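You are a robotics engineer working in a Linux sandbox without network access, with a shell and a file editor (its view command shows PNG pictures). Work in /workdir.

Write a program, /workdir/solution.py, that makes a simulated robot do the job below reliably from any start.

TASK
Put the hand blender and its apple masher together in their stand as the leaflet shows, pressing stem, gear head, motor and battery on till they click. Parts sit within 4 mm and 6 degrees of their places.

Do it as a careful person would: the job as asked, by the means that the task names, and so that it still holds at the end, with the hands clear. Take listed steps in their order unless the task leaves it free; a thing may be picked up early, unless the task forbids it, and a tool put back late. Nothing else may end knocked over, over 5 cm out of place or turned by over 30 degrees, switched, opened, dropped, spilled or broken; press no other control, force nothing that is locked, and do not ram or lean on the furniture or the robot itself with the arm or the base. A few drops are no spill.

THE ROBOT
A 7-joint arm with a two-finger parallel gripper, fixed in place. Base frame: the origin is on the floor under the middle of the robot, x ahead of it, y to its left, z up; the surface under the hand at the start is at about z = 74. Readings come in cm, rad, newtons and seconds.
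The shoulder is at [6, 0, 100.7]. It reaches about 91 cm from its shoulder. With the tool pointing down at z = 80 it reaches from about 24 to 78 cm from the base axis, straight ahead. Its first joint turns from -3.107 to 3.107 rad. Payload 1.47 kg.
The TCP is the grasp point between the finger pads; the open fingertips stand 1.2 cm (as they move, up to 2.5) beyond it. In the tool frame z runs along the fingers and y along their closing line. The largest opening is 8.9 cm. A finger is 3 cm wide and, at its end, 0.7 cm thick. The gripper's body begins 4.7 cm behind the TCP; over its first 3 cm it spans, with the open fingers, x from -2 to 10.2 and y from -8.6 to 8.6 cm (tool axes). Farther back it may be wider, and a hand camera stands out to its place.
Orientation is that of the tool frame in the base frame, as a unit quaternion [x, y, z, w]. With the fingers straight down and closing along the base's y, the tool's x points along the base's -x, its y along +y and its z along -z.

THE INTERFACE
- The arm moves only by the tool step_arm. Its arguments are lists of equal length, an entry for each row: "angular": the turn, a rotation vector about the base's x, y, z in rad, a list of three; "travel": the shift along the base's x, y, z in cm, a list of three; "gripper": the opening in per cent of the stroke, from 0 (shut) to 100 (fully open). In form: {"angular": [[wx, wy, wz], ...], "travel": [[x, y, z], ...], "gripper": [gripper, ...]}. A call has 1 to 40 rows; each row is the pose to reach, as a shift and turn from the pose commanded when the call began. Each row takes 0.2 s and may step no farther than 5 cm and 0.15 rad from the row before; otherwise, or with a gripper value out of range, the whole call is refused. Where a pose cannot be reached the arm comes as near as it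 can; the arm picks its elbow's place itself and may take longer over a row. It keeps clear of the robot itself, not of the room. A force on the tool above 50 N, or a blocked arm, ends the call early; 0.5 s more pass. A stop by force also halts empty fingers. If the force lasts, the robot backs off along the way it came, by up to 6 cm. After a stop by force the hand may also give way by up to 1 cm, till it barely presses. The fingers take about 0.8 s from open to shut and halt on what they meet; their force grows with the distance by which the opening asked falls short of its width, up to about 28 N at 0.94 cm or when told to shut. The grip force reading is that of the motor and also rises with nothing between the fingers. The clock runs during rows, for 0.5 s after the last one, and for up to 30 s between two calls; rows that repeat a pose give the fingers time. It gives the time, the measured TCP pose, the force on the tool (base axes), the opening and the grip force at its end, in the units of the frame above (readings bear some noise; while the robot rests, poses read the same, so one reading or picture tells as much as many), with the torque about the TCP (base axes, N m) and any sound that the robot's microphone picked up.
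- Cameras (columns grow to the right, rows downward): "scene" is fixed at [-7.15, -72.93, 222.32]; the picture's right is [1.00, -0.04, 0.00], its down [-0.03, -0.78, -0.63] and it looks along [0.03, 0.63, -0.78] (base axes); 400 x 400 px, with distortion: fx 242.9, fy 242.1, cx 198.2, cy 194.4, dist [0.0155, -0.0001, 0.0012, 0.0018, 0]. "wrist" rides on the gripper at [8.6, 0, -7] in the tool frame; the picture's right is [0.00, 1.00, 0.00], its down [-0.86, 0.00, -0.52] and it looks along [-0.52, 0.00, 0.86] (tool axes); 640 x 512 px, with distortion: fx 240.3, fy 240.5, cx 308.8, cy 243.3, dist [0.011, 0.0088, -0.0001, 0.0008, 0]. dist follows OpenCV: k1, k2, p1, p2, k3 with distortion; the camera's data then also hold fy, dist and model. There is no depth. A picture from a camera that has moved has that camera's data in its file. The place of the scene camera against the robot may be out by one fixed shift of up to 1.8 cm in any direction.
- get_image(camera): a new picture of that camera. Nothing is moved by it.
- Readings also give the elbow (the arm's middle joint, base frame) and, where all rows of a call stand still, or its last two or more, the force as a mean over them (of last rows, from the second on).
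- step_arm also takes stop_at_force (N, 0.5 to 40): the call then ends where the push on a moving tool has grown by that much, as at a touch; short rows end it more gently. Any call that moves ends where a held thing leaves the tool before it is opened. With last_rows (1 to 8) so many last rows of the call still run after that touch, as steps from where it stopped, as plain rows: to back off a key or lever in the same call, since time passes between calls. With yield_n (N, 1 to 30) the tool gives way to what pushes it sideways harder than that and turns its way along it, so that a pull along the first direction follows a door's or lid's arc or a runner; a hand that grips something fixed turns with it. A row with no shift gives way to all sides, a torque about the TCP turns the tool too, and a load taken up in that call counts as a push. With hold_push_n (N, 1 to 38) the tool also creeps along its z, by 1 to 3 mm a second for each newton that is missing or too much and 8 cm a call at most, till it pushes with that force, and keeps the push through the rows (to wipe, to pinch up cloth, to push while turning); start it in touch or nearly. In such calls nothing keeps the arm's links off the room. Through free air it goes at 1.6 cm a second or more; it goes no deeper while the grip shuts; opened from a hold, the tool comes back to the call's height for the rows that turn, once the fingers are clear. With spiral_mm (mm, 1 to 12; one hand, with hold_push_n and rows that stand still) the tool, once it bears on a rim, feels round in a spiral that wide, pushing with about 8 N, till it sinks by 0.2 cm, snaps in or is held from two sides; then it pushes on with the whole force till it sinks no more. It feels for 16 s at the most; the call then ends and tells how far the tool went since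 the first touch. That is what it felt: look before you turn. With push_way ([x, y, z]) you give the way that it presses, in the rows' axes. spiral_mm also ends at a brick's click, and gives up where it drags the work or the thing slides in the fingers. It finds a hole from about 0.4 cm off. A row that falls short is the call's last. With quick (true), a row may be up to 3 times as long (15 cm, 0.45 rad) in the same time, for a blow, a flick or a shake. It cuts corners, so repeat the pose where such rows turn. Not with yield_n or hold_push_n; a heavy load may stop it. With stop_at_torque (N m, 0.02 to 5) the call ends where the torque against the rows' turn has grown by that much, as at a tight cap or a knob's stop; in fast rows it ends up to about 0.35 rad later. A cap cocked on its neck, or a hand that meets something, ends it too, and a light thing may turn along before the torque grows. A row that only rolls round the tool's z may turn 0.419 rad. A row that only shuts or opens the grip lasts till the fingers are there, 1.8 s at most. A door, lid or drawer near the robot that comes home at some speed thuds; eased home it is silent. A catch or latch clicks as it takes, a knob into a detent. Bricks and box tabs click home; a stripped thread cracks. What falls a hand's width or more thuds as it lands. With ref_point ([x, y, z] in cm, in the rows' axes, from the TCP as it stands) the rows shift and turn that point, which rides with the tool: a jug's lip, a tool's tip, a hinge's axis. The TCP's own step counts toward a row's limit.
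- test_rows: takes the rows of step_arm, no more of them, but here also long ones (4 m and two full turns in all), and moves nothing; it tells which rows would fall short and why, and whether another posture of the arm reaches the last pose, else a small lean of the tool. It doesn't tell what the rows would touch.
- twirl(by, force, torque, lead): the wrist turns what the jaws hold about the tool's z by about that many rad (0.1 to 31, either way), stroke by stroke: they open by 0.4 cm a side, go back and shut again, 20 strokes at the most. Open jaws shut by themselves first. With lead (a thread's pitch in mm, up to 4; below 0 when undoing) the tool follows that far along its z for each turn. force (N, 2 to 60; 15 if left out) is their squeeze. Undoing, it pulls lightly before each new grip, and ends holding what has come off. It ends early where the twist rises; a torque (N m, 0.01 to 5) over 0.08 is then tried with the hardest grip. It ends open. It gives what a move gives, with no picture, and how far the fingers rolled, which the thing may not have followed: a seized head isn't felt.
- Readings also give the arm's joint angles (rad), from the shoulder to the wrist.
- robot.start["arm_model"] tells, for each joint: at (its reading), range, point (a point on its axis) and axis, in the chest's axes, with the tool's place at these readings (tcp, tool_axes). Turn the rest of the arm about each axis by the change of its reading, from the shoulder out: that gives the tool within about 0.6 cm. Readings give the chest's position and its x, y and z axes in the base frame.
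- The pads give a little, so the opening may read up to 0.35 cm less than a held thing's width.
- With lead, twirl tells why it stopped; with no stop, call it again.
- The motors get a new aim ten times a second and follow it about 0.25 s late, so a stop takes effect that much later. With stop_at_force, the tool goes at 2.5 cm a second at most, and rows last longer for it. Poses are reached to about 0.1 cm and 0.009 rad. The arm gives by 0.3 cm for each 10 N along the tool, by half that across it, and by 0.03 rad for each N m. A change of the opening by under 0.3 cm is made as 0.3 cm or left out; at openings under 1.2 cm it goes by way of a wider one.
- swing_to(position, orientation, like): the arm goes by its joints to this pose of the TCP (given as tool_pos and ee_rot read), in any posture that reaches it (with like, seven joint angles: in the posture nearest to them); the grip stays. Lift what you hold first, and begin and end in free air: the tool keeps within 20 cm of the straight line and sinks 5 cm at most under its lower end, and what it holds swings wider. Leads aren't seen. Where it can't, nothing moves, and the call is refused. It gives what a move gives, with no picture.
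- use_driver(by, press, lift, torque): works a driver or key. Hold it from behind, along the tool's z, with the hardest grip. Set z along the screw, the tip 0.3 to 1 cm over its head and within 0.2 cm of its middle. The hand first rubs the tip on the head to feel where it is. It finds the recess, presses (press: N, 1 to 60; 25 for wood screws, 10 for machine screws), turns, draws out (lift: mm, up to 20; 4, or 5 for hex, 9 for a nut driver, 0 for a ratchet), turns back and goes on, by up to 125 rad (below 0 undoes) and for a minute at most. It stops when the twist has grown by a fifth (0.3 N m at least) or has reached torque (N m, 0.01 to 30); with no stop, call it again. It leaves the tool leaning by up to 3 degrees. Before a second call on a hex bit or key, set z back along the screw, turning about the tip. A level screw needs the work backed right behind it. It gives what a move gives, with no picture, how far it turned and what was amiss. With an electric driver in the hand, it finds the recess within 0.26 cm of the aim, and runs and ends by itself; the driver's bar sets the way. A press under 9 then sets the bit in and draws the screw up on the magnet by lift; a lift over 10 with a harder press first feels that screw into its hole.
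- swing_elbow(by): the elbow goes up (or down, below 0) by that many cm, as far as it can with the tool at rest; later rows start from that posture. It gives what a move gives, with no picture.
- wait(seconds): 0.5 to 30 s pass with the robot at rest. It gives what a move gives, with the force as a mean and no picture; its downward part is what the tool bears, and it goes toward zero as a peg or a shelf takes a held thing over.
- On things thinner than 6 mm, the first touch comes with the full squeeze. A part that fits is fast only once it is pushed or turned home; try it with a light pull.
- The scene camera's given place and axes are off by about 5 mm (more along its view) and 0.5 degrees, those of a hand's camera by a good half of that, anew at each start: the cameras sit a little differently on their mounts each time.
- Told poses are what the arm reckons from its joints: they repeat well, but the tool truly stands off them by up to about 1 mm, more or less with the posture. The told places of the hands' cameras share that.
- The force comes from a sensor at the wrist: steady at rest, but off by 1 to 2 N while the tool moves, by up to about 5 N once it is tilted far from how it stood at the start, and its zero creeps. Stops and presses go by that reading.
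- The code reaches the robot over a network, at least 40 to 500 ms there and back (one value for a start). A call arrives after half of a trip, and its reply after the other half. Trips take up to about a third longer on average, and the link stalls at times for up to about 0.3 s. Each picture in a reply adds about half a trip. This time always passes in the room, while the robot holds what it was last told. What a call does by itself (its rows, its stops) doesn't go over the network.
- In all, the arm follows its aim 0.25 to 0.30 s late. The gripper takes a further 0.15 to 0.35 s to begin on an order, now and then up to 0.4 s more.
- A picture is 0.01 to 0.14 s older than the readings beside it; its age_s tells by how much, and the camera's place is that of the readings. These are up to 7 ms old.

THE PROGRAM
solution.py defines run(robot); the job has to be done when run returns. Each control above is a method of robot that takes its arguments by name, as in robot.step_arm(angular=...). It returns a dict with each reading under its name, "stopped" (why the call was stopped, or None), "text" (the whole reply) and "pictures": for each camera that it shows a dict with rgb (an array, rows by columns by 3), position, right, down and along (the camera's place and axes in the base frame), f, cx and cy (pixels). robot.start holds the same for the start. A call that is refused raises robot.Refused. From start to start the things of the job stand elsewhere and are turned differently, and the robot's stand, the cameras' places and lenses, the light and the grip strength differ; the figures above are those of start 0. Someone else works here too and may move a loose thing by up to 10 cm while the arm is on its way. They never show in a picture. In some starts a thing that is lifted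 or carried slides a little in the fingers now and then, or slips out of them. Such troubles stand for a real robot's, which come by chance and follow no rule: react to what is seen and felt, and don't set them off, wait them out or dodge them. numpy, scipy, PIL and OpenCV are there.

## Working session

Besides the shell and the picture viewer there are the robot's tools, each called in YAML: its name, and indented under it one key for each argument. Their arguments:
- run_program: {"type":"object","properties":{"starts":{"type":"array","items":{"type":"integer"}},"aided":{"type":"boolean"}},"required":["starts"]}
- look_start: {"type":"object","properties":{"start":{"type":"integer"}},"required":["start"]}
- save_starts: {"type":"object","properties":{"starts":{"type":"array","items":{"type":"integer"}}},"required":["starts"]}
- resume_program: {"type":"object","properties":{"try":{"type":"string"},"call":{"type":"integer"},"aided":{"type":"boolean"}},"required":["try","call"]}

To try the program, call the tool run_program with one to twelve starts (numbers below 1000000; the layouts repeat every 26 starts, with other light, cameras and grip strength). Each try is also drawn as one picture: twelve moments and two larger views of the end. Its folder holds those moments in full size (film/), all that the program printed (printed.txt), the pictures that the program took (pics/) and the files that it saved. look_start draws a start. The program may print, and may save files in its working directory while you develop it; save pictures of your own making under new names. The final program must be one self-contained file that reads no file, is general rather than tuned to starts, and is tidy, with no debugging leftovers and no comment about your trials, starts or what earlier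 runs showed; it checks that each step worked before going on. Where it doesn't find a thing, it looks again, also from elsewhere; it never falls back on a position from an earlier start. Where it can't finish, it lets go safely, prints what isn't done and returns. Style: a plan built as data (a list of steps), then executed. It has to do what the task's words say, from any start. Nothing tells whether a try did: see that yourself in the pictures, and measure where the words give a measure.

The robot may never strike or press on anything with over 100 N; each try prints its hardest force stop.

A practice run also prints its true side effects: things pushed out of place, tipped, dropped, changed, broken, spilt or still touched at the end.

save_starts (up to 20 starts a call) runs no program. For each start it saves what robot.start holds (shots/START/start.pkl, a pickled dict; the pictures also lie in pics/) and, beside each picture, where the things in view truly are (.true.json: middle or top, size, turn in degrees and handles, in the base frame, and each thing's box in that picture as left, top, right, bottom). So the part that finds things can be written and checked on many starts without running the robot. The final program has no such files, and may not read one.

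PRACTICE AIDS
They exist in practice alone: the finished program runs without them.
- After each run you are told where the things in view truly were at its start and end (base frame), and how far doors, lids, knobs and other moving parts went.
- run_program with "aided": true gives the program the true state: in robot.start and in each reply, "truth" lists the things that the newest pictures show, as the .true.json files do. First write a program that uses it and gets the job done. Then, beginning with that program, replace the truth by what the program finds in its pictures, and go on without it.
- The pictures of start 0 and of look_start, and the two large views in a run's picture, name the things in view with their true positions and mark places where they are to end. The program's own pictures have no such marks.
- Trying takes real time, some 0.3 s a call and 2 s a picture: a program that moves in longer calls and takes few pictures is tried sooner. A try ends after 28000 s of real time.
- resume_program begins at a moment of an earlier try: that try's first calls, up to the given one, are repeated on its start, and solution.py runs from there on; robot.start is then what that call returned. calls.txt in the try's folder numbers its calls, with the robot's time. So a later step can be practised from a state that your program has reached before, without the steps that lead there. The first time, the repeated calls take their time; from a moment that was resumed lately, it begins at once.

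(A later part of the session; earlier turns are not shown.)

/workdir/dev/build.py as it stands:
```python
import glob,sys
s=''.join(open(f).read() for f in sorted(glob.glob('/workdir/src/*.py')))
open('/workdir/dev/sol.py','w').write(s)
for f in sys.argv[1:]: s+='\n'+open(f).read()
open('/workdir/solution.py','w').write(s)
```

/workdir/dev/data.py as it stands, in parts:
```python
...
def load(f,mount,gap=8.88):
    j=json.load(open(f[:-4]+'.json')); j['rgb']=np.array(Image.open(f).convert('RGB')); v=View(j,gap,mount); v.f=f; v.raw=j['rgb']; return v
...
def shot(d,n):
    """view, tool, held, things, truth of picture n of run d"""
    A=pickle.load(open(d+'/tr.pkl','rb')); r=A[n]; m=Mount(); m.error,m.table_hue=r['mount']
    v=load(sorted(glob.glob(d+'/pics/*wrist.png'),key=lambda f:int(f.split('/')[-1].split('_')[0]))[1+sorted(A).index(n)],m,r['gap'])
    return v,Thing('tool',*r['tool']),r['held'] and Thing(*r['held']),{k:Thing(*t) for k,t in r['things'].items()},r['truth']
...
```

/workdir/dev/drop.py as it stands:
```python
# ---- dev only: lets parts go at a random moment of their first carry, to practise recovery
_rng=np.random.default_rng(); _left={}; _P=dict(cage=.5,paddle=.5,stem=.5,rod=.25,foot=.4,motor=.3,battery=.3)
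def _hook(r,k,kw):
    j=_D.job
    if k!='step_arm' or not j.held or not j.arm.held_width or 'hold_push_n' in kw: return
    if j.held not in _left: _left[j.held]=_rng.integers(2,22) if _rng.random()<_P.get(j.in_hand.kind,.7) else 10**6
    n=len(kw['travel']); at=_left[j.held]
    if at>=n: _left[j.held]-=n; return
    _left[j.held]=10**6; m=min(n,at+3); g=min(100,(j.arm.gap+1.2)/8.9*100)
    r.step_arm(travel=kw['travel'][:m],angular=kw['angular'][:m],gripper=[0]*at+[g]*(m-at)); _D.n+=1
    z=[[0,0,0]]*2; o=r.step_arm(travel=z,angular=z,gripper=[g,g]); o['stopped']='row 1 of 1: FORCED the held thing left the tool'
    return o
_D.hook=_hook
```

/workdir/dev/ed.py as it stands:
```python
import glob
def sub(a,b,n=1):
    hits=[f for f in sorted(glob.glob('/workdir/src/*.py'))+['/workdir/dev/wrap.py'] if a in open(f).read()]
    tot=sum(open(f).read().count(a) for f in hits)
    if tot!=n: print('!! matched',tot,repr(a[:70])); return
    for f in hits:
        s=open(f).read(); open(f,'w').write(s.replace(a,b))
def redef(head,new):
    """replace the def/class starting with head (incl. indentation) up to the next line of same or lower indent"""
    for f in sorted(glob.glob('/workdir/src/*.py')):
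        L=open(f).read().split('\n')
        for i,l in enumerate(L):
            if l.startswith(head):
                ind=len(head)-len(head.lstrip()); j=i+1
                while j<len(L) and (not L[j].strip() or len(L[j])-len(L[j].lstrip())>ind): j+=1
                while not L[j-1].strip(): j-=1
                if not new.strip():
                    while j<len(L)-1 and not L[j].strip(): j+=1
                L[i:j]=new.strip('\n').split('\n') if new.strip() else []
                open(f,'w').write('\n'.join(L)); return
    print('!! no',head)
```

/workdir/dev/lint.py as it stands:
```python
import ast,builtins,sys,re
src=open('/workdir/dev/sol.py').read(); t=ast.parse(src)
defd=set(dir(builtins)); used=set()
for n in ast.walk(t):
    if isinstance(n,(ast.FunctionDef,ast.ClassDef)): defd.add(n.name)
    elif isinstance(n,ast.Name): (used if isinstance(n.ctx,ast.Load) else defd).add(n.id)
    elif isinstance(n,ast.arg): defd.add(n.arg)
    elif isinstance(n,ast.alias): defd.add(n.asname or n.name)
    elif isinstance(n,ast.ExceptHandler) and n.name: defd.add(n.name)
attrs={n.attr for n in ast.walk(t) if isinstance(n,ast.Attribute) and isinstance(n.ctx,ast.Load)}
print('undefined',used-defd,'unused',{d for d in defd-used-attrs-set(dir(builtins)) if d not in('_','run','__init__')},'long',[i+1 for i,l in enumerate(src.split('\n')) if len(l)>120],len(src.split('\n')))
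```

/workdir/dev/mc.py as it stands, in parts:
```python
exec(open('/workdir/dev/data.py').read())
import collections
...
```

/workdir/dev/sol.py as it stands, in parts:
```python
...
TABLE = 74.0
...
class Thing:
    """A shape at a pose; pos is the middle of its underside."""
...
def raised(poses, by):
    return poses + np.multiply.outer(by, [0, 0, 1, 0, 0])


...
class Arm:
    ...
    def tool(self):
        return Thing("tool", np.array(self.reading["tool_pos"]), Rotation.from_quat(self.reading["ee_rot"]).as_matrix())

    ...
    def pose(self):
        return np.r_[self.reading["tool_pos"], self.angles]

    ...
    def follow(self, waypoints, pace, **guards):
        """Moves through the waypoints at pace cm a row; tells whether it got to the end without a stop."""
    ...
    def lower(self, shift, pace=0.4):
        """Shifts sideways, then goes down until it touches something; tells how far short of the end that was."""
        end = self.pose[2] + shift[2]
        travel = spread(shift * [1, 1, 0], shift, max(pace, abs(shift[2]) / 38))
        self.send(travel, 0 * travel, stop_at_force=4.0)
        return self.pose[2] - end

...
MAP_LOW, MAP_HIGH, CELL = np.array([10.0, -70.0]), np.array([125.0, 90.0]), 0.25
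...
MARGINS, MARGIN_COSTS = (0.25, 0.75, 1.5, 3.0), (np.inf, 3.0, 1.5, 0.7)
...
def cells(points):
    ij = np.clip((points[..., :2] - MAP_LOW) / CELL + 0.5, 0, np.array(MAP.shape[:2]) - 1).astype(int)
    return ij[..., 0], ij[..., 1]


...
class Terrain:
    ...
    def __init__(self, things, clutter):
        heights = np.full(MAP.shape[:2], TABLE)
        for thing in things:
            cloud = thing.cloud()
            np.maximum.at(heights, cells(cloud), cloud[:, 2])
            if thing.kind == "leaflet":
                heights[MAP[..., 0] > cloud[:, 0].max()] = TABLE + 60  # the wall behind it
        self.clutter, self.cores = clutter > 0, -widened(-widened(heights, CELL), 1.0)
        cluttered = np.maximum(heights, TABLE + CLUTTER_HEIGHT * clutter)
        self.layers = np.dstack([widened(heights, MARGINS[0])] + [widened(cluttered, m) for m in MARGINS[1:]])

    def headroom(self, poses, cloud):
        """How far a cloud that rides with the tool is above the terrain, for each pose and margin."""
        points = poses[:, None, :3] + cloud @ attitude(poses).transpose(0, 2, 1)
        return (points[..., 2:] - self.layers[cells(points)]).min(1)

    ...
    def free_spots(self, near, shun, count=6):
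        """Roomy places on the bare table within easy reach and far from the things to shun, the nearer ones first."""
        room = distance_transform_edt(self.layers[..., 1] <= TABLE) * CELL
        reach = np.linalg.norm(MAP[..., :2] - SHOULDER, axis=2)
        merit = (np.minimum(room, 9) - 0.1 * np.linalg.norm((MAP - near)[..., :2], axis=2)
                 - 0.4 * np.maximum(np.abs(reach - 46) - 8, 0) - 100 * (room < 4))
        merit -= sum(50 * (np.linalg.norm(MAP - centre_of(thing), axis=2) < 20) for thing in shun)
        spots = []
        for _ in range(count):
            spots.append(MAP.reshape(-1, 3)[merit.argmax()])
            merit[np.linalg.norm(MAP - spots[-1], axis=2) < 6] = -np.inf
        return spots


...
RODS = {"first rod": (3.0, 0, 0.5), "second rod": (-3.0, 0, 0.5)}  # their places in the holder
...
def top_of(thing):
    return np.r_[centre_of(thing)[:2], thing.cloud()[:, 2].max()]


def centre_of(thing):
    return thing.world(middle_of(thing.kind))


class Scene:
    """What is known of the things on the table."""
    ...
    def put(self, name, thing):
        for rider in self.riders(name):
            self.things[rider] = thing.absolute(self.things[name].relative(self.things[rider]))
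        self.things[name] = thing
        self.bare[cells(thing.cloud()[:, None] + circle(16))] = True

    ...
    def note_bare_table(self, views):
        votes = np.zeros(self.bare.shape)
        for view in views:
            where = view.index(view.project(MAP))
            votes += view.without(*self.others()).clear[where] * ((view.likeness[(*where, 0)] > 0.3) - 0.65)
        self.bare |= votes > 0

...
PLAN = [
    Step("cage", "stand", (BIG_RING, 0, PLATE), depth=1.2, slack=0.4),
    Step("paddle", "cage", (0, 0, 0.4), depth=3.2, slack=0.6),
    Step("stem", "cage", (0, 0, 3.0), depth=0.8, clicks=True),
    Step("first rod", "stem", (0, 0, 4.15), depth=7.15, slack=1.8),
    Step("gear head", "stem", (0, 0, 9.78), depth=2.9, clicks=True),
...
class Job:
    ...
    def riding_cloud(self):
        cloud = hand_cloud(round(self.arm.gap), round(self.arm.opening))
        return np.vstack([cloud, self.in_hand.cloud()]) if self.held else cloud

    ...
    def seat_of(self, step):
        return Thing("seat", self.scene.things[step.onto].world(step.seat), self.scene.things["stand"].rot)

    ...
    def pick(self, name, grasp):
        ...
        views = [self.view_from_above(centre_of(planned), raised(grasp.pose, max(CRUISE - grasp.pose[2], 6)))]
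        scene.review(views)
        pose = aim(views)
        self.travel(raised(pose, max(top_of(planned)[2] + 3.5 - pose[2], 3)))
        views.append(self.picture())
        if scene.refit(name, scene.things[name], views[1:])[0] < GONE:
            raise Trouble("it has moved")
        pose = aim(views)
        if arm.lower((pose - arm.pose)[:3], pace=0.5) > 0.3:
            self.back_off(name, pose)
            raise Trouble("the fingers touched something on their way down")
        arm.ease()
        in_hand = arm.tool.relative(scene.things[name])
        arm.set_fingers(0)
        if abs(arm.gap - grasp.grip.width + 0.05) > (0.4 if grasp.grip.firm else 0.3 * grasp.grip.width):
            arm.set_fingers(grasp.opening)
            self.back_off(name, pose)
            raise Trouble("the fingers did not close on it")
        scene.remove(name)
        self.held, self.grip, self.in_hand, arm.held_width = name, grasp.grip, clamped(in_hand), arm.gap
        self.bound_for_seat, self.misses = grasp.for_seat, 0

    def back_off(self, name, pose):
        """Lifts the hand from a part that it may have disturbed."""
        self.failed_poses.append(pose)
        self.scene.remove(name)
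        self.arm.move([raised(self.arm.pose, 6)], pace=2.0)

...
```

```bash
cd /workdir && for f in runs/*/log.txt; do s=$(grep -m1 "find stand" $f | sed 's/.*yaw//; s/\[.*//'); m=$(grep "refit motor.* 8[78]\.[0-9 ]*\] d" $f | tail -1 | sed 's/.*yaw//'); [ -n "$m" ] && echo -n "$(echo $f | cut -d/ -f2 | sed s/_start/:/) st$s m$m | "; done; echo; cat src/b_vision.py
```

```text
011:2 st -78/-78.0  m -80/-81.0  | 013:1 st -86/-85.0  m -85/-80.0  | 013:6 st -86/-85.0  m -85/80.0  | 013:7 st 158/158.0  m 158/158.0  | 015:0 st -82/-82.0  m -83/-81.0  | 015:14 st -158/-159.0  m -158/-157.0  | 015:15 st -153/-153.0  m -153/-153.0  | 015:3 st 59/58.0  m 60/61.0  | 015:4 st -89/-89.0  m -89/-87.0  | 016:18 st 113/113.0  m 113/111.0  | 016:19 st -81/-82.0  m -82/-81.0  | 018:10 st -16/-16.0  m -0/-139.0  | 018:11 st 101/102.0  m 101/103.0  | 018:13 st 176/175.0  m 175/173.0  | 018:24 st -101/-101.0  m -103/-128.0  | 018:25 st 5/5.0  m 4/5.0  | 018:5 st 92/92.0  m 93/93.0  | 018:8 st -83/-83.0  m -82/-83.0  | 018:9 st 172/172.0  m 172/-163.0  | 019:1 st -86/-85.0  m -86/-80.0  | 019:10 st -16/-16.0  m -16/-15.0  | 019:12 st -98/-98.0  m -99/-99.0  | 019:15 st -153/-153.0  m -154/-155.0  | 019:2 st -78/-78.0  m -78/-76.0  | 019:24 st -101/-101.0  m -102/-103.0  | 019:6 st -86/-85.0  m -85/-84.0  | 019:7 st 157/158.0  m 158/160.0  | 020:20 st -91/-90.0  m -91/-92.0  | 022:52 st -82/-82.0  m -82/-82.0  | 022:53 st -86/-85.0  m -85/-83.0  | 022:54 st -78/-78.0  m -78/-77.0  | 022:55 st 59/58.0  m 60/61.0  | 022:56 st -90/-89.0  m -90/-91.0  | 022:57 st 92/92.0  m 92/92.0  | 022:58 st -86/-85.0  m -85/-85.0  | 022:59 st 158/158.0  m 157/159.0  | 022:60 st -83/-83.0  m 0/-73.0  | 022:61 st 171/172.0  m 172/172.0  | 022:62 st -16/-16.0  m -16/-10.0  | 022:63 st 102/102.0  m 102/103.0  |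 


# ---------------------------------------------------------------- pictures

# Ranges of lightness, greenness and warmth, as log ratios to those of the bare table.
COLOURS = {
    "table": ((-1.2, 0.7), (-0.025, 0.03), (-0.06, 0.12)),
    "black": ((-9, -0.5), (-0.18, -0.02), (-0.16, 0.1)),
    "cream": ((-0.7, 0.9), (-0.12, -0.05), (0.0, 0.16)),
    "steel": ((-0.5, 2), (-0.15, -0.06), (-0.16, 0.02)),
    "green": ((-9, 0.6), (0.1, 0.8), (-0.02, 0.42)),
    "wood": ((-1.1, 0.6), (-0.1, 0.03), (0.33, 0.8)),
    "slate": ((-1.2, 0.1), (-0.15, -0.06), (-0.28, -0.1)),
    "paper": ((-0.2, 0.9), (-0.15, -0.07), (-0.08, 0.08)),
}
COLOUR_BLUR = (0.15, 0.02, 0.04)
DIRECTIONS = 8


class Mount:
    """What the pictures have shown of the wrist camera itself."""

    def __init__(self):
        self.error = np.zeros(6)  # its shift and turn from its told place, in its own axes
        self.table_hue = None  # greenness and warmth of the bare table


class View:
    """One picture of the wrist camera."""

    def __init__(self, picture, gap, mount):
        self.mount = mount
        self.told_eye = np.array(picture["position"], float)
        self.told_axes = Rotation.from_matrix(np.c_[picture["right"], picture["down"], picture["along"]]).as_matrix()
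        self.focal = np.array([picture["f"], picture.get("fy", picture["f"])])
        self.centre = np.array([picture["cx"], picture["cy"]]) - 0.5
        self.dist = picture.get("dist", np.zeros(5))
        self.rgb = cv2.GaussianBlur(np.asarray(picture["rgb"], np.float32), (0, 0), 0.7)
        self.clear = self.past_hand(gap)
        self.exposure = float(self.rgb[self.clear].mean()) / 100

    @property
    def eye(self):
        return self.told_eye + self.told_axes @ self.mount.error[:3]

    @property
    def axes(self):
        return self.told_axes @ turn(self.mount.error[3:])

    def lens(self, c):
        """The pixels of points that are given in the camera's axes."""
        k1, k2, p1, p2, k3 = self.dist
        depth = np.maximum(c[..., 2], 0.3)
        x, y = np.clip(c[..., 0] / depth, -2.5, 2.5), np.clip(c[..., 1] / depth, -2.5, 2.5)
        r = x * x + y * y
        gain = 1 + r * (k1 + r * (k2 + r * k3)) + 2 * (p1 * y + p2 * x)
        return np.stack([x * gain + p2 * r, y * gain + p1 * r], -1) * self.focal + self.centre

    def project(self, points):
        return self.lens((points - self.eye) @ self.axes)

    def relative_to(self, frame):
        """The same picture, with the camera's place given in the axes of frame."""
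        view = copy(self)
        view.told_eye, view.told_axes = frame.local(self.told_eye), frame.rot.T @ self.told_axes
        return view

    def without(self, *things):
        """The same picture, with the things masked out."""
        view, mask = copy(self), self.clear.astype(np.uint8)
        points = np.vstack([thing.cloud() for thing in things])
        radii = 0.5 * self.focal[0] / np.linalg.norm(points - self.eye, axis=1)
        for pixel, radius in zip(self.project(points).astype(int).tolist(), radii):
            cv2.circle(mask, pixel, int(radius), 0, -1)
        view.clear = mask > 0
        return view

    def sees(self, points, things):
        """Which of the points are in the picture and hidden by none of the things."""
        seen, eye = self.clear[self.index(self.project(points))], self.eye
        for thing in things:
            if seen.any():
                seen[seen] = ~thing.hides(points[seen], eye)
        return seen

    def past_hand(self, gap):
        """A mask of the pixels that the robot's own hand leaves free."""
        mask = np.zeros(self.rgb.shape[:2], np.uint8)
        mask[1:int(0.81 * len(mask)), 1:-1] = 1
        axes = CAMERA_AXES @ turn(self.mount.error[3:])
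        eye = CAMERA + CAMERA_AXES @ self.mount.error[:3]
        for box in finger_boxes(gap):
            outline = self.lens((np.vstack(box.lines) - eye) @ axes)
            cv2.fillConvexPoly(mask, cv2.convexHull(outline.astype(np.int32)), 0)
        return cv2.erode(mask, np.ones((9, 9), np.uint8)) > 0

    def index(self, pixels):
        """Rows and columns of pixels; those outside the picture land on its masked border."""
        ij = np.clip(pixels + 0.5, 0, np.array(self.clear.shape[::-1]) - 1).astype(int)
        return ij[..., 1], ij[..., 0]

    @cached_property
    def tones(self):
        r, g, b = np.log(cv2.GaussianBlur(self.rgb, (0, 0), 0.8) + 8).transpose(2, 0, 1)
        return np.dstack([(r + g + b) / 3, g - (r + b) / 2, r - b])

    @cached_property
    def likeness(self):
        """For each pixel and each of COLOURS, how well they agree, from 0 to 1."""
        tones = self.tones - np.float32([0, *self.mount.table_hue])
        table = self.clear & (np.abs(tones[..., 1:]) < 0.03).all(2)
        tones[..., 0] -= np.median(tones[table if table.sum() > 2000 else self.clear, 0])
        maps = []
        for ranges in COLOURS.values():
            low, high = np.float32(ranges).T
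            maps.append(np.exp(-(((tones - np.clip(tones, low, high)) / np.float32(COLOUR_BLUR)) ** 2).sum(2)))
        return np.dstack(maps).astype(np.float16)

    @cached_property
    def edginess(self):
        """For each pixel and each direction, whether an edge runs that way nearby, from 0 to 1."""
        gx, gy = (cv2.Sobel(self.rgb, -1, *order) / (4 * self.exposure) for order in ((1, 0), (0, 1)))
        tensor = ((gx + 1j * gy) ** 2).sum(2)
        strength, angle = np.clip((np.sqrt(np.abs(tensor)) - 4) / 10, 0, 1), np.angle(-tensor)
        maps = [strength * np.maximum(np.cos(angle - 2 * np.pi * k / DIRECTIONS), 0) ** 2 for k in range(DIRECTIONS)]
        maps = [cv2.GaussianBlur(cv2.dilate(np.float32(m), np.ones((3, 3))), (0, 0), 1.5) for m in maps]
        return np.dstack(maps).astype(np.float16)

    def sample(self, pixels):
        return cv2.remap(self.rgb, pixels.astype(np.float32), None, cv2.INTER_CUBIC, borderMode=cv2.BORDER_REPLICATE)

    def nearest_edges(self, pixels, normals, reach):
        """Offset and strength of the likeliest edge within reach along each normal."""
        steps = np.arange(-reach - 1, reach + 1.01, 0.5)
        line = pixels[:, None] + steps[:, None] * normals[:, None]
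        along = normals[:, None, ::-1] * [1, -1]
        profile = np.mean([self.sample(line + k * along) for k in (-1.5, 0, 1.5)], 0)
        slope = np.linalg.norm(profile[:, 2:] - profile[:, :-2], axis=2) / self.exposure
        before, here, after, steps = slope[:, :-2], slope[:, 1:-1], slope[:, 2:], steps[2:-2]
        merit = (here > before) * (here >= after) * here * np.exp(-(steps / reach) ** 2)
        best = np.arange(len(pixels)), merit.argmax(1)
        bend = np.minimum((before - 2 * here + after)[best], -1e-6)
        offset = steps[best[1]] + np.clip((before - after)[best] / bend, -1, 1) / 4
        return offset, np.where(merit[best] > 0, here[best], 0)

    def match(self, thing, others, reach):
        """The thing's edge points in sight: places, pixel gradients, offsets to real edges and trust in those."""
        points, tangents = thing.edges(self.eye)
        seen = self.sees(points, [other for other in others if other is not thing])
        points, tangents = points[seen], tangents[seen]
        if len(points) < 8:
            return None
        pixels = self.project(points)
        jacobian = (self.project(points[:, None] + 0.01 * np.eye(3)) - pixels[:, None]) / 0.01
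        normals = unit(np.einsum("nk,nkj->nj", tangents, jacobian)[:, ::-1] * [1, -1])
        offset, strength = self.nearest_edges(pixels, normals, reach)
        return points, np.einsum("nkj,nj->nk", jacobian, normals), offset, np.clip((strength - 3) / 8, 0, 1)


CAMERA = np.array([8.6, 0.0, -7.0])
CAMERA_AXES = np.array([[0, 1, 0], [-0.856, 0, -0.517], [-0.517, 0, 0.856]]).T

ON_TABLE = (1, 1, 0.01, 1e-4, 1e-4, 0.2)
ANYHOW = (1, 1, 1, 0.3, 0.3, 0.3)
MOUNT_DOUBT = (0.3, 0.3, 0.3, 0.006, 0.006, 0.006)
ARM_DOUBT = (0.02, 0.02, 0.02, 4e-4, 4e-4, 4e-4)


def fit(things, views, others=(), doubt=ON_TABLE, reaches=(6, 4, 3, 3, 2, 2), calibrate=False, pivot=None):
    """Moves the things (and with calibrate the camera's mount) till their edges lie on those in the views.

    doubt is how far each may shift along and turn about the base's axes; it turns about pivot, or else its origin.
    """
    mount = views[0].mount
    prior = 1 / np.r_[np.tile(doubt, len(things)), np.tile(ARM_DOUBT, len(views)),
                      MOUNT_DOUBT if calibrate else np.full(6, 1e-7)] ** 2
    blocks = np.arange(len(prior)).reshape(-1, 6)
    moved = np.zeros(len(prior))
    for reach in reaches:
        terms = []
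        for (i, thing), (j, view) in product(enumerate(things), enumerate(views, len(things))):
            found = view.match(thing, [*things, *others], reach)
            if found:
                points, gradient, offset, trust = found
                camera = -np.c_[gradient @ view.axes, np.cross(points - view.eye, gradient) @ view.axes]
                lever = points - (thing.pos if pivot is None else pivot)
                rows = np.c_[gradient, np.cross(lever, gradient), camera, camera]
                terms.append((blocks[[i, j, -1]].ravel(), rows, offset - camera @ moved[blocks[j]], trust))
        step = np.zeros(len(prior))
        for scale in (reach, reach / 1.5, reach / 2, reach / 2):
            normal, pull = np.diag(prior), -prior * moved
            for index, rows, offset, trust in terms:
                weight = 0.4 * trust / (1 + ((offset - rows @ step[index]) / scale) ** 2) ** 2
                normal[np.ix_(index, index)] += rows.T * weight @ rows
                pull[index] += rows.T * weight @ offset
            step = np.linalg.solve(normal, pull)
        moved += step
        mount.error = mount.error + step[-6:]
        for thing, change in zip(things, step[blocks]):
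            if pivot is not None:
                thing.pos = pivot + turn(change[3:]) @ (thing.pos - pivot)
            thing.pos, thing.rot = thing.pos + change[:3], turn(change[3:]) @ thing.rot


def edge_hits(thing, views, others=()):
    """For each of the thing's edge points in sight, how well the views bear it out, from 0 to 1."""
    found = [match for match in (view.match(thing, others, 3) for view in views) if match]
    return np.concatenate([[]] + [trust * np.exp(-(offset / 1.5) ** 4) for _, _, offset, trust in found])


def agreement(thing, views, others=()):
    hits = edge_hits(thing, views, others)
    return hits.sum() / (10 + len(hits))
```

```bash
cd /workdir && python3 - <<'E'
exec(open('dev/ed.py').read())
sub('''        if arm.lower((pose - arm.pose)[:3], pace=0.5) > 0.3:
            self.back_off(name, pose)
''','''        if arm.lower((pose - arm.pose)[:3], pace=0.5) > 0.3:
            if np.sin(planned.tilt) > 0.9 and arm.pose[2] < top_of(planned)[2] + 1:
                self.roll_free(name)
            self.back_off(name, pose)
''')
sub('''    def back_off(self, name, pose):''','''    def roll_free(self, name):
        """Rolls the part that lies between the open fingers a little toward the side with more room."""
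        arm, terrain, centre = self.arm, self.scene.terrain(name), centre_of(self.scene.things[name])
        way = max(np.outer([-1, 1], arm.tool.rot[:, 1]), key=lambda way: terrain.room[cells(centre + 5 * way)])
        path = raised(arm.pose, 0.3) + np.outer(range(5), np.r_[way[:2], 0, 0, 0])
        if terrain.room[cells(centre + 4 * way)] > 2 and terrain.headroom(path, self.riding_cloud())[2:, 0].min() > 0:
            arm.follow(path, pace=0.25, stop_at_force=5.0)

    def back_off(self, name, pose):''')
sub('''        room = distance_transform_edt(self.layers[..., 1] <= TABLE) * CELL
''','')
sub('''        merit = (np.minimum(room, 9) - 0.1''','''        merit = (np.minimum(self.room, 9) - 0.1''')
sub('''- 100 * (room < 4))''','''- 100 * (self.room < 4))''')
sub('''for m in MARGINS[1:]])
''','''for m in MARGINS[1:]])
        self.room = distance_transform_edt(self.layers[..., 1] <= TABLE) * CELL  # how far the table is bare all round
''')
E
cat > dev/mkres.py <<'E'
# mkres.py RUN CALL : writes dev/res.py, which replaces the survey by the state at picture CALL of that run
exec(open('/workdir/dev/data.py').read())
import base64,zlib
d='runs/'+sys.argv[1]; n=int(sys.argv[2]); A=pickle.load(open(d+'/tr.pkl','rb')); K=sorted(A)
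s=int([l for l in open(d+'/log.txt') if ' survey ' in l][0].split()[0]); k0=[k for k in K if k>s][0]
sc=Scene(); V=[shot(d,k)[0] for k in K if k<=s]
for v in V: v.mount.error,v.mount.table_hue=A[k0]['mount']
for name,t in A[k0]['things'].items(): sc.put(name,Thing(*t))
sc.note_bare_table(V)
st=dict(bare=sc.bare,things=A[n]['things'],mount=A[n]['mount'])
open('dev/res.py','w').write(f'''
def _survey(j):
    import base64,zlib
    st=_pk.loads(zlib.decompress(base64.b64decode({base64.b64encode(zlib.compress(pickle.dumps(st)))!r})))
    j.scene.bare=st['bare']; j.mount.error,j.mount.table_hue=st['mount']
    for name,t in st['things'].items(): j.scene.put(name,Thing(*t))
    for s in PLAN:
        t=j.scene.things.get(s.part)
        if t and s.onto in ('stand',*j.done) and np.linalg.norm(t.pos-j.seat_of(s).pos)<1: j.done.append(s.part); j.scene.carriers[s.part]='stand'
        elif t and s.part in RODS and t.tilt<.1: j.scene.carriers[s.part]='holder'
Job.survey=_survey
''')
print([l for l in open(d+'/calls.txt')][n-2:n+1])
E
python3 dev/mkres.py 022_start60 170 | cut -c1-600; python3 dev/build.py dev/wrap.py dev/res.py && python3 dev/lint.py
```

```text
['169 398.0 s step_arm\n', '170 398.1 s get_image\n', '171 406.3 s step_arm\n']
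undefined set() unused set() long [] 1796
```

resume_program:
  try: "runs/022_start60"
  call: 169
  aided: true

```text
start 60: the program ran to its end; ended at 652 s after 104 calls; force stops 0; side effects: none; picture: runs/023_start60/film.png
truly, at the start (base frame, cm): blender stand middle [56.4, 0.0, 75.9], turned -83.0 degrees; mashing cage middle [69.0, 7.2, 75.8], turned -4.0 degrees; mashing paddle middle [41.0, 26.5, 75.7], turned 2.0 degrees; drive rod middle [42.8, -5.2, 78.7], turned 99.0 degrees; blending foot middle [60.8, 20.4, 81.0], turned 26.0 degrees; drive rod middle [43.8, -11.1, 78.7], turned 99.0 degrees; masher stem middle [64.2, -23.0, 79.6], turned 175.0 degrees; gear head middle [52.1, 19.4, 76.6], turned 71.0 degrees; motor unit middle [44.6, 8.1, 80.0], turned -15.0 degrees; battery pack middle [46.6, -27.1, 76.3], turned 167.0 degrees; screw band middle [50.5, 38.3, 75.0], turned 90.0 degrees; screw band middle [41.8, 38.9, 75.0], turned 90.0 degrees; screw band middle [59.2, 38.9, 75.0], turned 90.0 degrees; glass lid middle [44.1, 48.3, 75.4], turned 90.0 degrees; rod holder middle [43.3, -8.1, 75.6], turned -81.0 degrees; glass lid middle [51.9, 48.3, 75.4], turned 90.0 degrees
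truly, at the end (base frame, cm): blender stand middle [56.4, 0.0, 75.9], turned -83.0 degrees; mashing cage middle [55.9, 5.2, 77.2], turned 11.0 degrees; blending foot middle [57.1, -5.9, 82.4], turned -35.0 degrees; masher stem middle [55.9, 5.2, 84.1], turned 172.0 degrees; gear head middle [55.9, 5.2, 90.7], turned 15.0 degrees; motor unit middle [57.1, -5.9, 93.9], turned -82.0 degrees; battery pack middle [57.1, -5.9, 101.1], turned 167.0 degrees; rod holder middle [43.3, -8.1, 75.6], turned -81.0 degrees
motor: the fingers touched something on their way down
battery: it has moved
battery: it has moved
The blender and the masher are assembled.
calls 104 t 651.7
```

```bash
cd /workdir && grep -v "refit" runs/023_start60/log.txt | cut -c1-175 | head -40; grep -n "has moved" -B7 runs/023_start60/log.txt | cut -c1-175
```

```text
  2  401.4  look_for_button True err [ 0.06 -0.04  0.02] tilt 89.5/90 yaw -70/-73.0 [0.5s]
  2  401.4 choose_grasp [ 42.56  37.42  76.92  16.83 -30.  ] h 5 o 6.8 seat False q [ 0.88  0.3  -0.15  2.03  0.06  0.81  2.54] [4.4s]
  2  401.4 pick MOTOR
  6  414.8  find motor v2 q 0.58 [37.64 35.87 76.37] ax [0.95 0.3  0.01] err [ 0.18 -0.01  0.02] tilt 89.5/90 yaw -70/-73.0 [0.6s]
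  7  419.2  . step_ {'stop_at_force': 4.0} [42.73, 37.5, 78.39] F [-0.2, 0.1, 0.1] gap 6.84 row 11: the force on the tool changed by as much  
  8  423.5  . step_ {'stop_at_force': 5.0} [43.89, 33.6, 78.76] F [-0.2, 0.2, 0.1] gap 6.84  
  9  424.8  !! the fingers touched something on their way down
  9  424.8 seek motor
 15  439.5  find motor v3 q 0.67 [38.78 31.9  76.51] ax [ 0.96  0.29 -0.02] err [ 0.14 -0.02  0.01] tilt 90.9/90 yaw -76/107.0 [4.7s]
 21  457.1  find motor v3 q 0.66 [38.81 31.89 76.39] ax [0.95 0.3  0.01] err [0.16 0.01 0.03] tilt 89.6/90 yaw -71/107.0 [3.6s]
 25  470.4   find motor v1 q 0.55 [38.79 31.98 76.39] ax [0.96 0.29 0.01] err [0.15 0.05 0.04] tilt 89.6/90 yaw -72/107.0 
 33  486.4   find motor v1 q 0.58 [38.86 31.88 76.39] ax [0.95 0.3  0.01] err [0.2  0.01 0.04] tilt 89.6/90 yaw -71/107.0 
 33  486.4  look_for_button True err [0.2  0.01 0.04] tilt 89.6/90 yaw 107/107.0 [3.2s]
 33  486.4 choose_grasp [ 47.26  34.52  77.01  17.4  -20.  ] h 8.6 o 5.8 seat False q [ 0.28  0.27  0.48  2.09 -0.17  0.81 -2.45] [9.8s]
 33  486.4 pick MOTOR
 38  508.0  . step_ {'stop_at_force': 4.0} [47.28, 34.48, 77.02] F [0.1, 0.3, 0.4] gap 5.83  
 39  510.2  set_fingers 0.0 -> 4.73 F [0.0, 0.4, 0.5] 
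 39  510.2 set_down motor
 41  512.5  check_hold  q 0.52 [-8.05 -0.    3.59] 69.6 | fit q 0.59 d [-0.02  0.03  0.01] 69.9 | err [0.22 0.05 0.12] tilt 89.5/90 yaw 107/107.0 
 43  518.2  check_hold  q 0.41 [-8.05 -0.    3.59] 69.6 | fit q 0.66 d [-0.02  0.03  0.1 ] 69.6 | err [-0.05  0.09  0.15] tilt 0.3/0 yaw 39/32.0 
 44  521.4  . step_ {'stop_at_force': 4.0} [43.14, 30.39, 82.91] F [0.6, 0.5, -3.3] gap 4.73 row 10: the force on the tool changed by as much  
 46  525.0 seek motor
 52  538.5  find motor v3 q 0.65 [43.48 29.89 74.  ] ax [0. 0. 1.] err [-0.02 -0.01  0.  ] tilt 0.0/0 yaw 4/32.0 [3.9s]
 62  561.1  look_for_button True err [-0.06  0.04  0.  ] tilt 0.0/0 yaw 32/32.0 [1.8s]
 62  561.1 choose_grasp [ 43.44  29.94  83.19 -29.35   0.  ] h 8.6 o 5.8 seat True q [ 1.02  0.1  -0.44  2.08  0.06  0.98  1.44] [2.7s]
 62  561.1 pick MOTOR
 64  564.9  find motor v1 q 0.50 [43.49 29.85 74.03] ax [0. 0. 1.] err [-0.01 -0.05  0.03] tilt 0.0/0 yaw 1/32.0 
 66  568.1  find motor v2 q 0.55 [43.49 29.87 74.03] ax [0. 0. 1.] err [-0.01 -0.03  0.03] tilt 0.0/0 yaw 32/32.0 
 67  572.8  . step_ {'stop_at_force': 4.0} [43.48, 29.88, 83.22] F [0.2, 0.3, 0.4] gap 5.76  
 68  574.8  set_fingers 0.0 -> 4.75 F [0.3, 0.7, 0.5] 
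 68  574.8 insert MOTOR
 70  580.8   check_hold  q 0.57 [ 0.04 -0.    9.19] -0.2 | fit q 0.61 d [ 0.03 -0.05  0.03] -0.4 | err [-0.05  0.    0.05] tilt 0.2/1 yaw -83/-83.0 [0.6s]
 72  584.0   check_hold  q 0.55 [ 0.04 -0.    9.19] -0.2 | fit q 0.57 d [ 0.02 -0.03  0.03] -0.5 | err [-0.07 -0.06 -0.  ] tilt 0.2/1 yaw -83/-83.0 [0.6s]
 72  584.0  line_up [  56.94   -5.94  100.79 -144.43   -0.16] rel 0.0 q [ 0.77  0.2  -0.97  1.78  0.17  1.25  2.28] [1.6s]
 73  587.9  . step_ {'stop_at_force': 4.0} [57.08, -5.74, 97.26] F [-0.5, 0.2, -2.0] gap 4.75 row 12: the force on the tool changed by as much  
 74  590.5  . step_ {'hold_push_n': 18} [57.28, -5.78, 97.19] F [-3.2, 2.5, 15.8] gap 4.75  
 75  593.2  . step_ {'hold_push_n': 28} [57.38, -5.87, 97.08] F [-4.7, 1.6, 25.6] gap 4.75  {'heard': 'snap'}
 79  598.1 choose_grasp [  46.61  -27.18   77.9  -101.79    0.  ] h 3.0 o 6.8 seat True q [ 0.74  0.2  -0.95  1.65  0.16  1.39  2.29] [0.5s]
 79  598.1 pick BATTERY
 83  605.7  !! it has moved
69- 74  590.5  . step_ {'hold_push_n': 18} [57.28, -5.78, 97.19] F [-3.2, 2.5, 15.8] gap 4.75  
70- 75  593.2  . step_ {'hold_push_n': 28} [57.38, -5.87, 97.08] F [-4.7, 1.6, 25.6] gap 4.75  {'heard': 'snap'}
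71- 79  598.1  refit motor v1 q 0.65 [57.08 -5.88 87.93] d [-0.18 -0.02  0.  ] err [-0.02 -0.08  0.03] tilt 0.0/0 yaw -83/-82.0 
72- 79  598.1 choose_grasp [  46.61  -27.18   77.9  -101.79    0.  ] h 3.0 o 6.8 seat True q [ 0.74  0.2  -0.95  1.65  0.16  1.39  2.29] [0.5s]
73- 79  598.1 pick BATTERY
74- 81  602.5  refit battery v1 q 0.60 [ 46.62 -27.06  74.  ] d [0.01 0.11 0.  ] err [0.02 0.04 0.  ] tilt 0.0/0 
75- 83  605.7  refit battery v1 q 0.00 [ 46.61 -27.74  74.  ] d [-0.   -0.67 -0.  ] err [ 2.31 -7.44  0.  ] tilt 0.0/0 
76: 83  605.7  !! it has moved
--
78- 83  605.7 pick BATTERY
79- 85  609.4  refit battery v1 q 0.00 [ 46.7  -27.36  74.  ] d [ 0.08 -0.3  -0.  ] err [ 2.4  -7.06  0.  ] tilt 0.0/0 
80- 85  609.4   refit battery v1 q 0.00 [ 46.7  -27.36  74.  ] d [ 0.08 -0.3  -0.  ] err [ 2.4  -7.06  0.  ] tilt 0.0/0 
81- 85  609.4  find battery v1 q 0.44 [ 44.32 -20.31  73.97] ax [-0. -0.  1.] err [ 0.01 -0.01 -0.03] tilt 0.0/0 
82- 85  609.4  refit battery v1 q 0.44 [ 44.32 -20.31  73.97] d [0. 0. 0.] err [ 0.01 -0.01 -0.03] tilt 0.0/0 UNSURE
83- 85  609.4   refit battery v1 q 0.44 [ 44.31 -20.31  73.97] d [-0.  0. -0.] err [ 0.01 -0.01 -0.03] tilt 0.0/0 
84- 85  609.4  find battery v1 q 0.44 [ 44.31 -20.31  73.97] ax [-0. -0.  1.] err [ 0.01 -0.01 -0.03] tilt 0.0/0 
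85: 85  609.4  !! it has moved
```

```bash
cd /workdir && cp -r src dev/snap/src023 && echo "_P.update({k:.45 for k in GRIPS}); _P['rod']=0" > dev/norod.py && python3 dev/build.py dev/wrap.py dev/drop.py dev/norod.py
```

```text
(no output)
```

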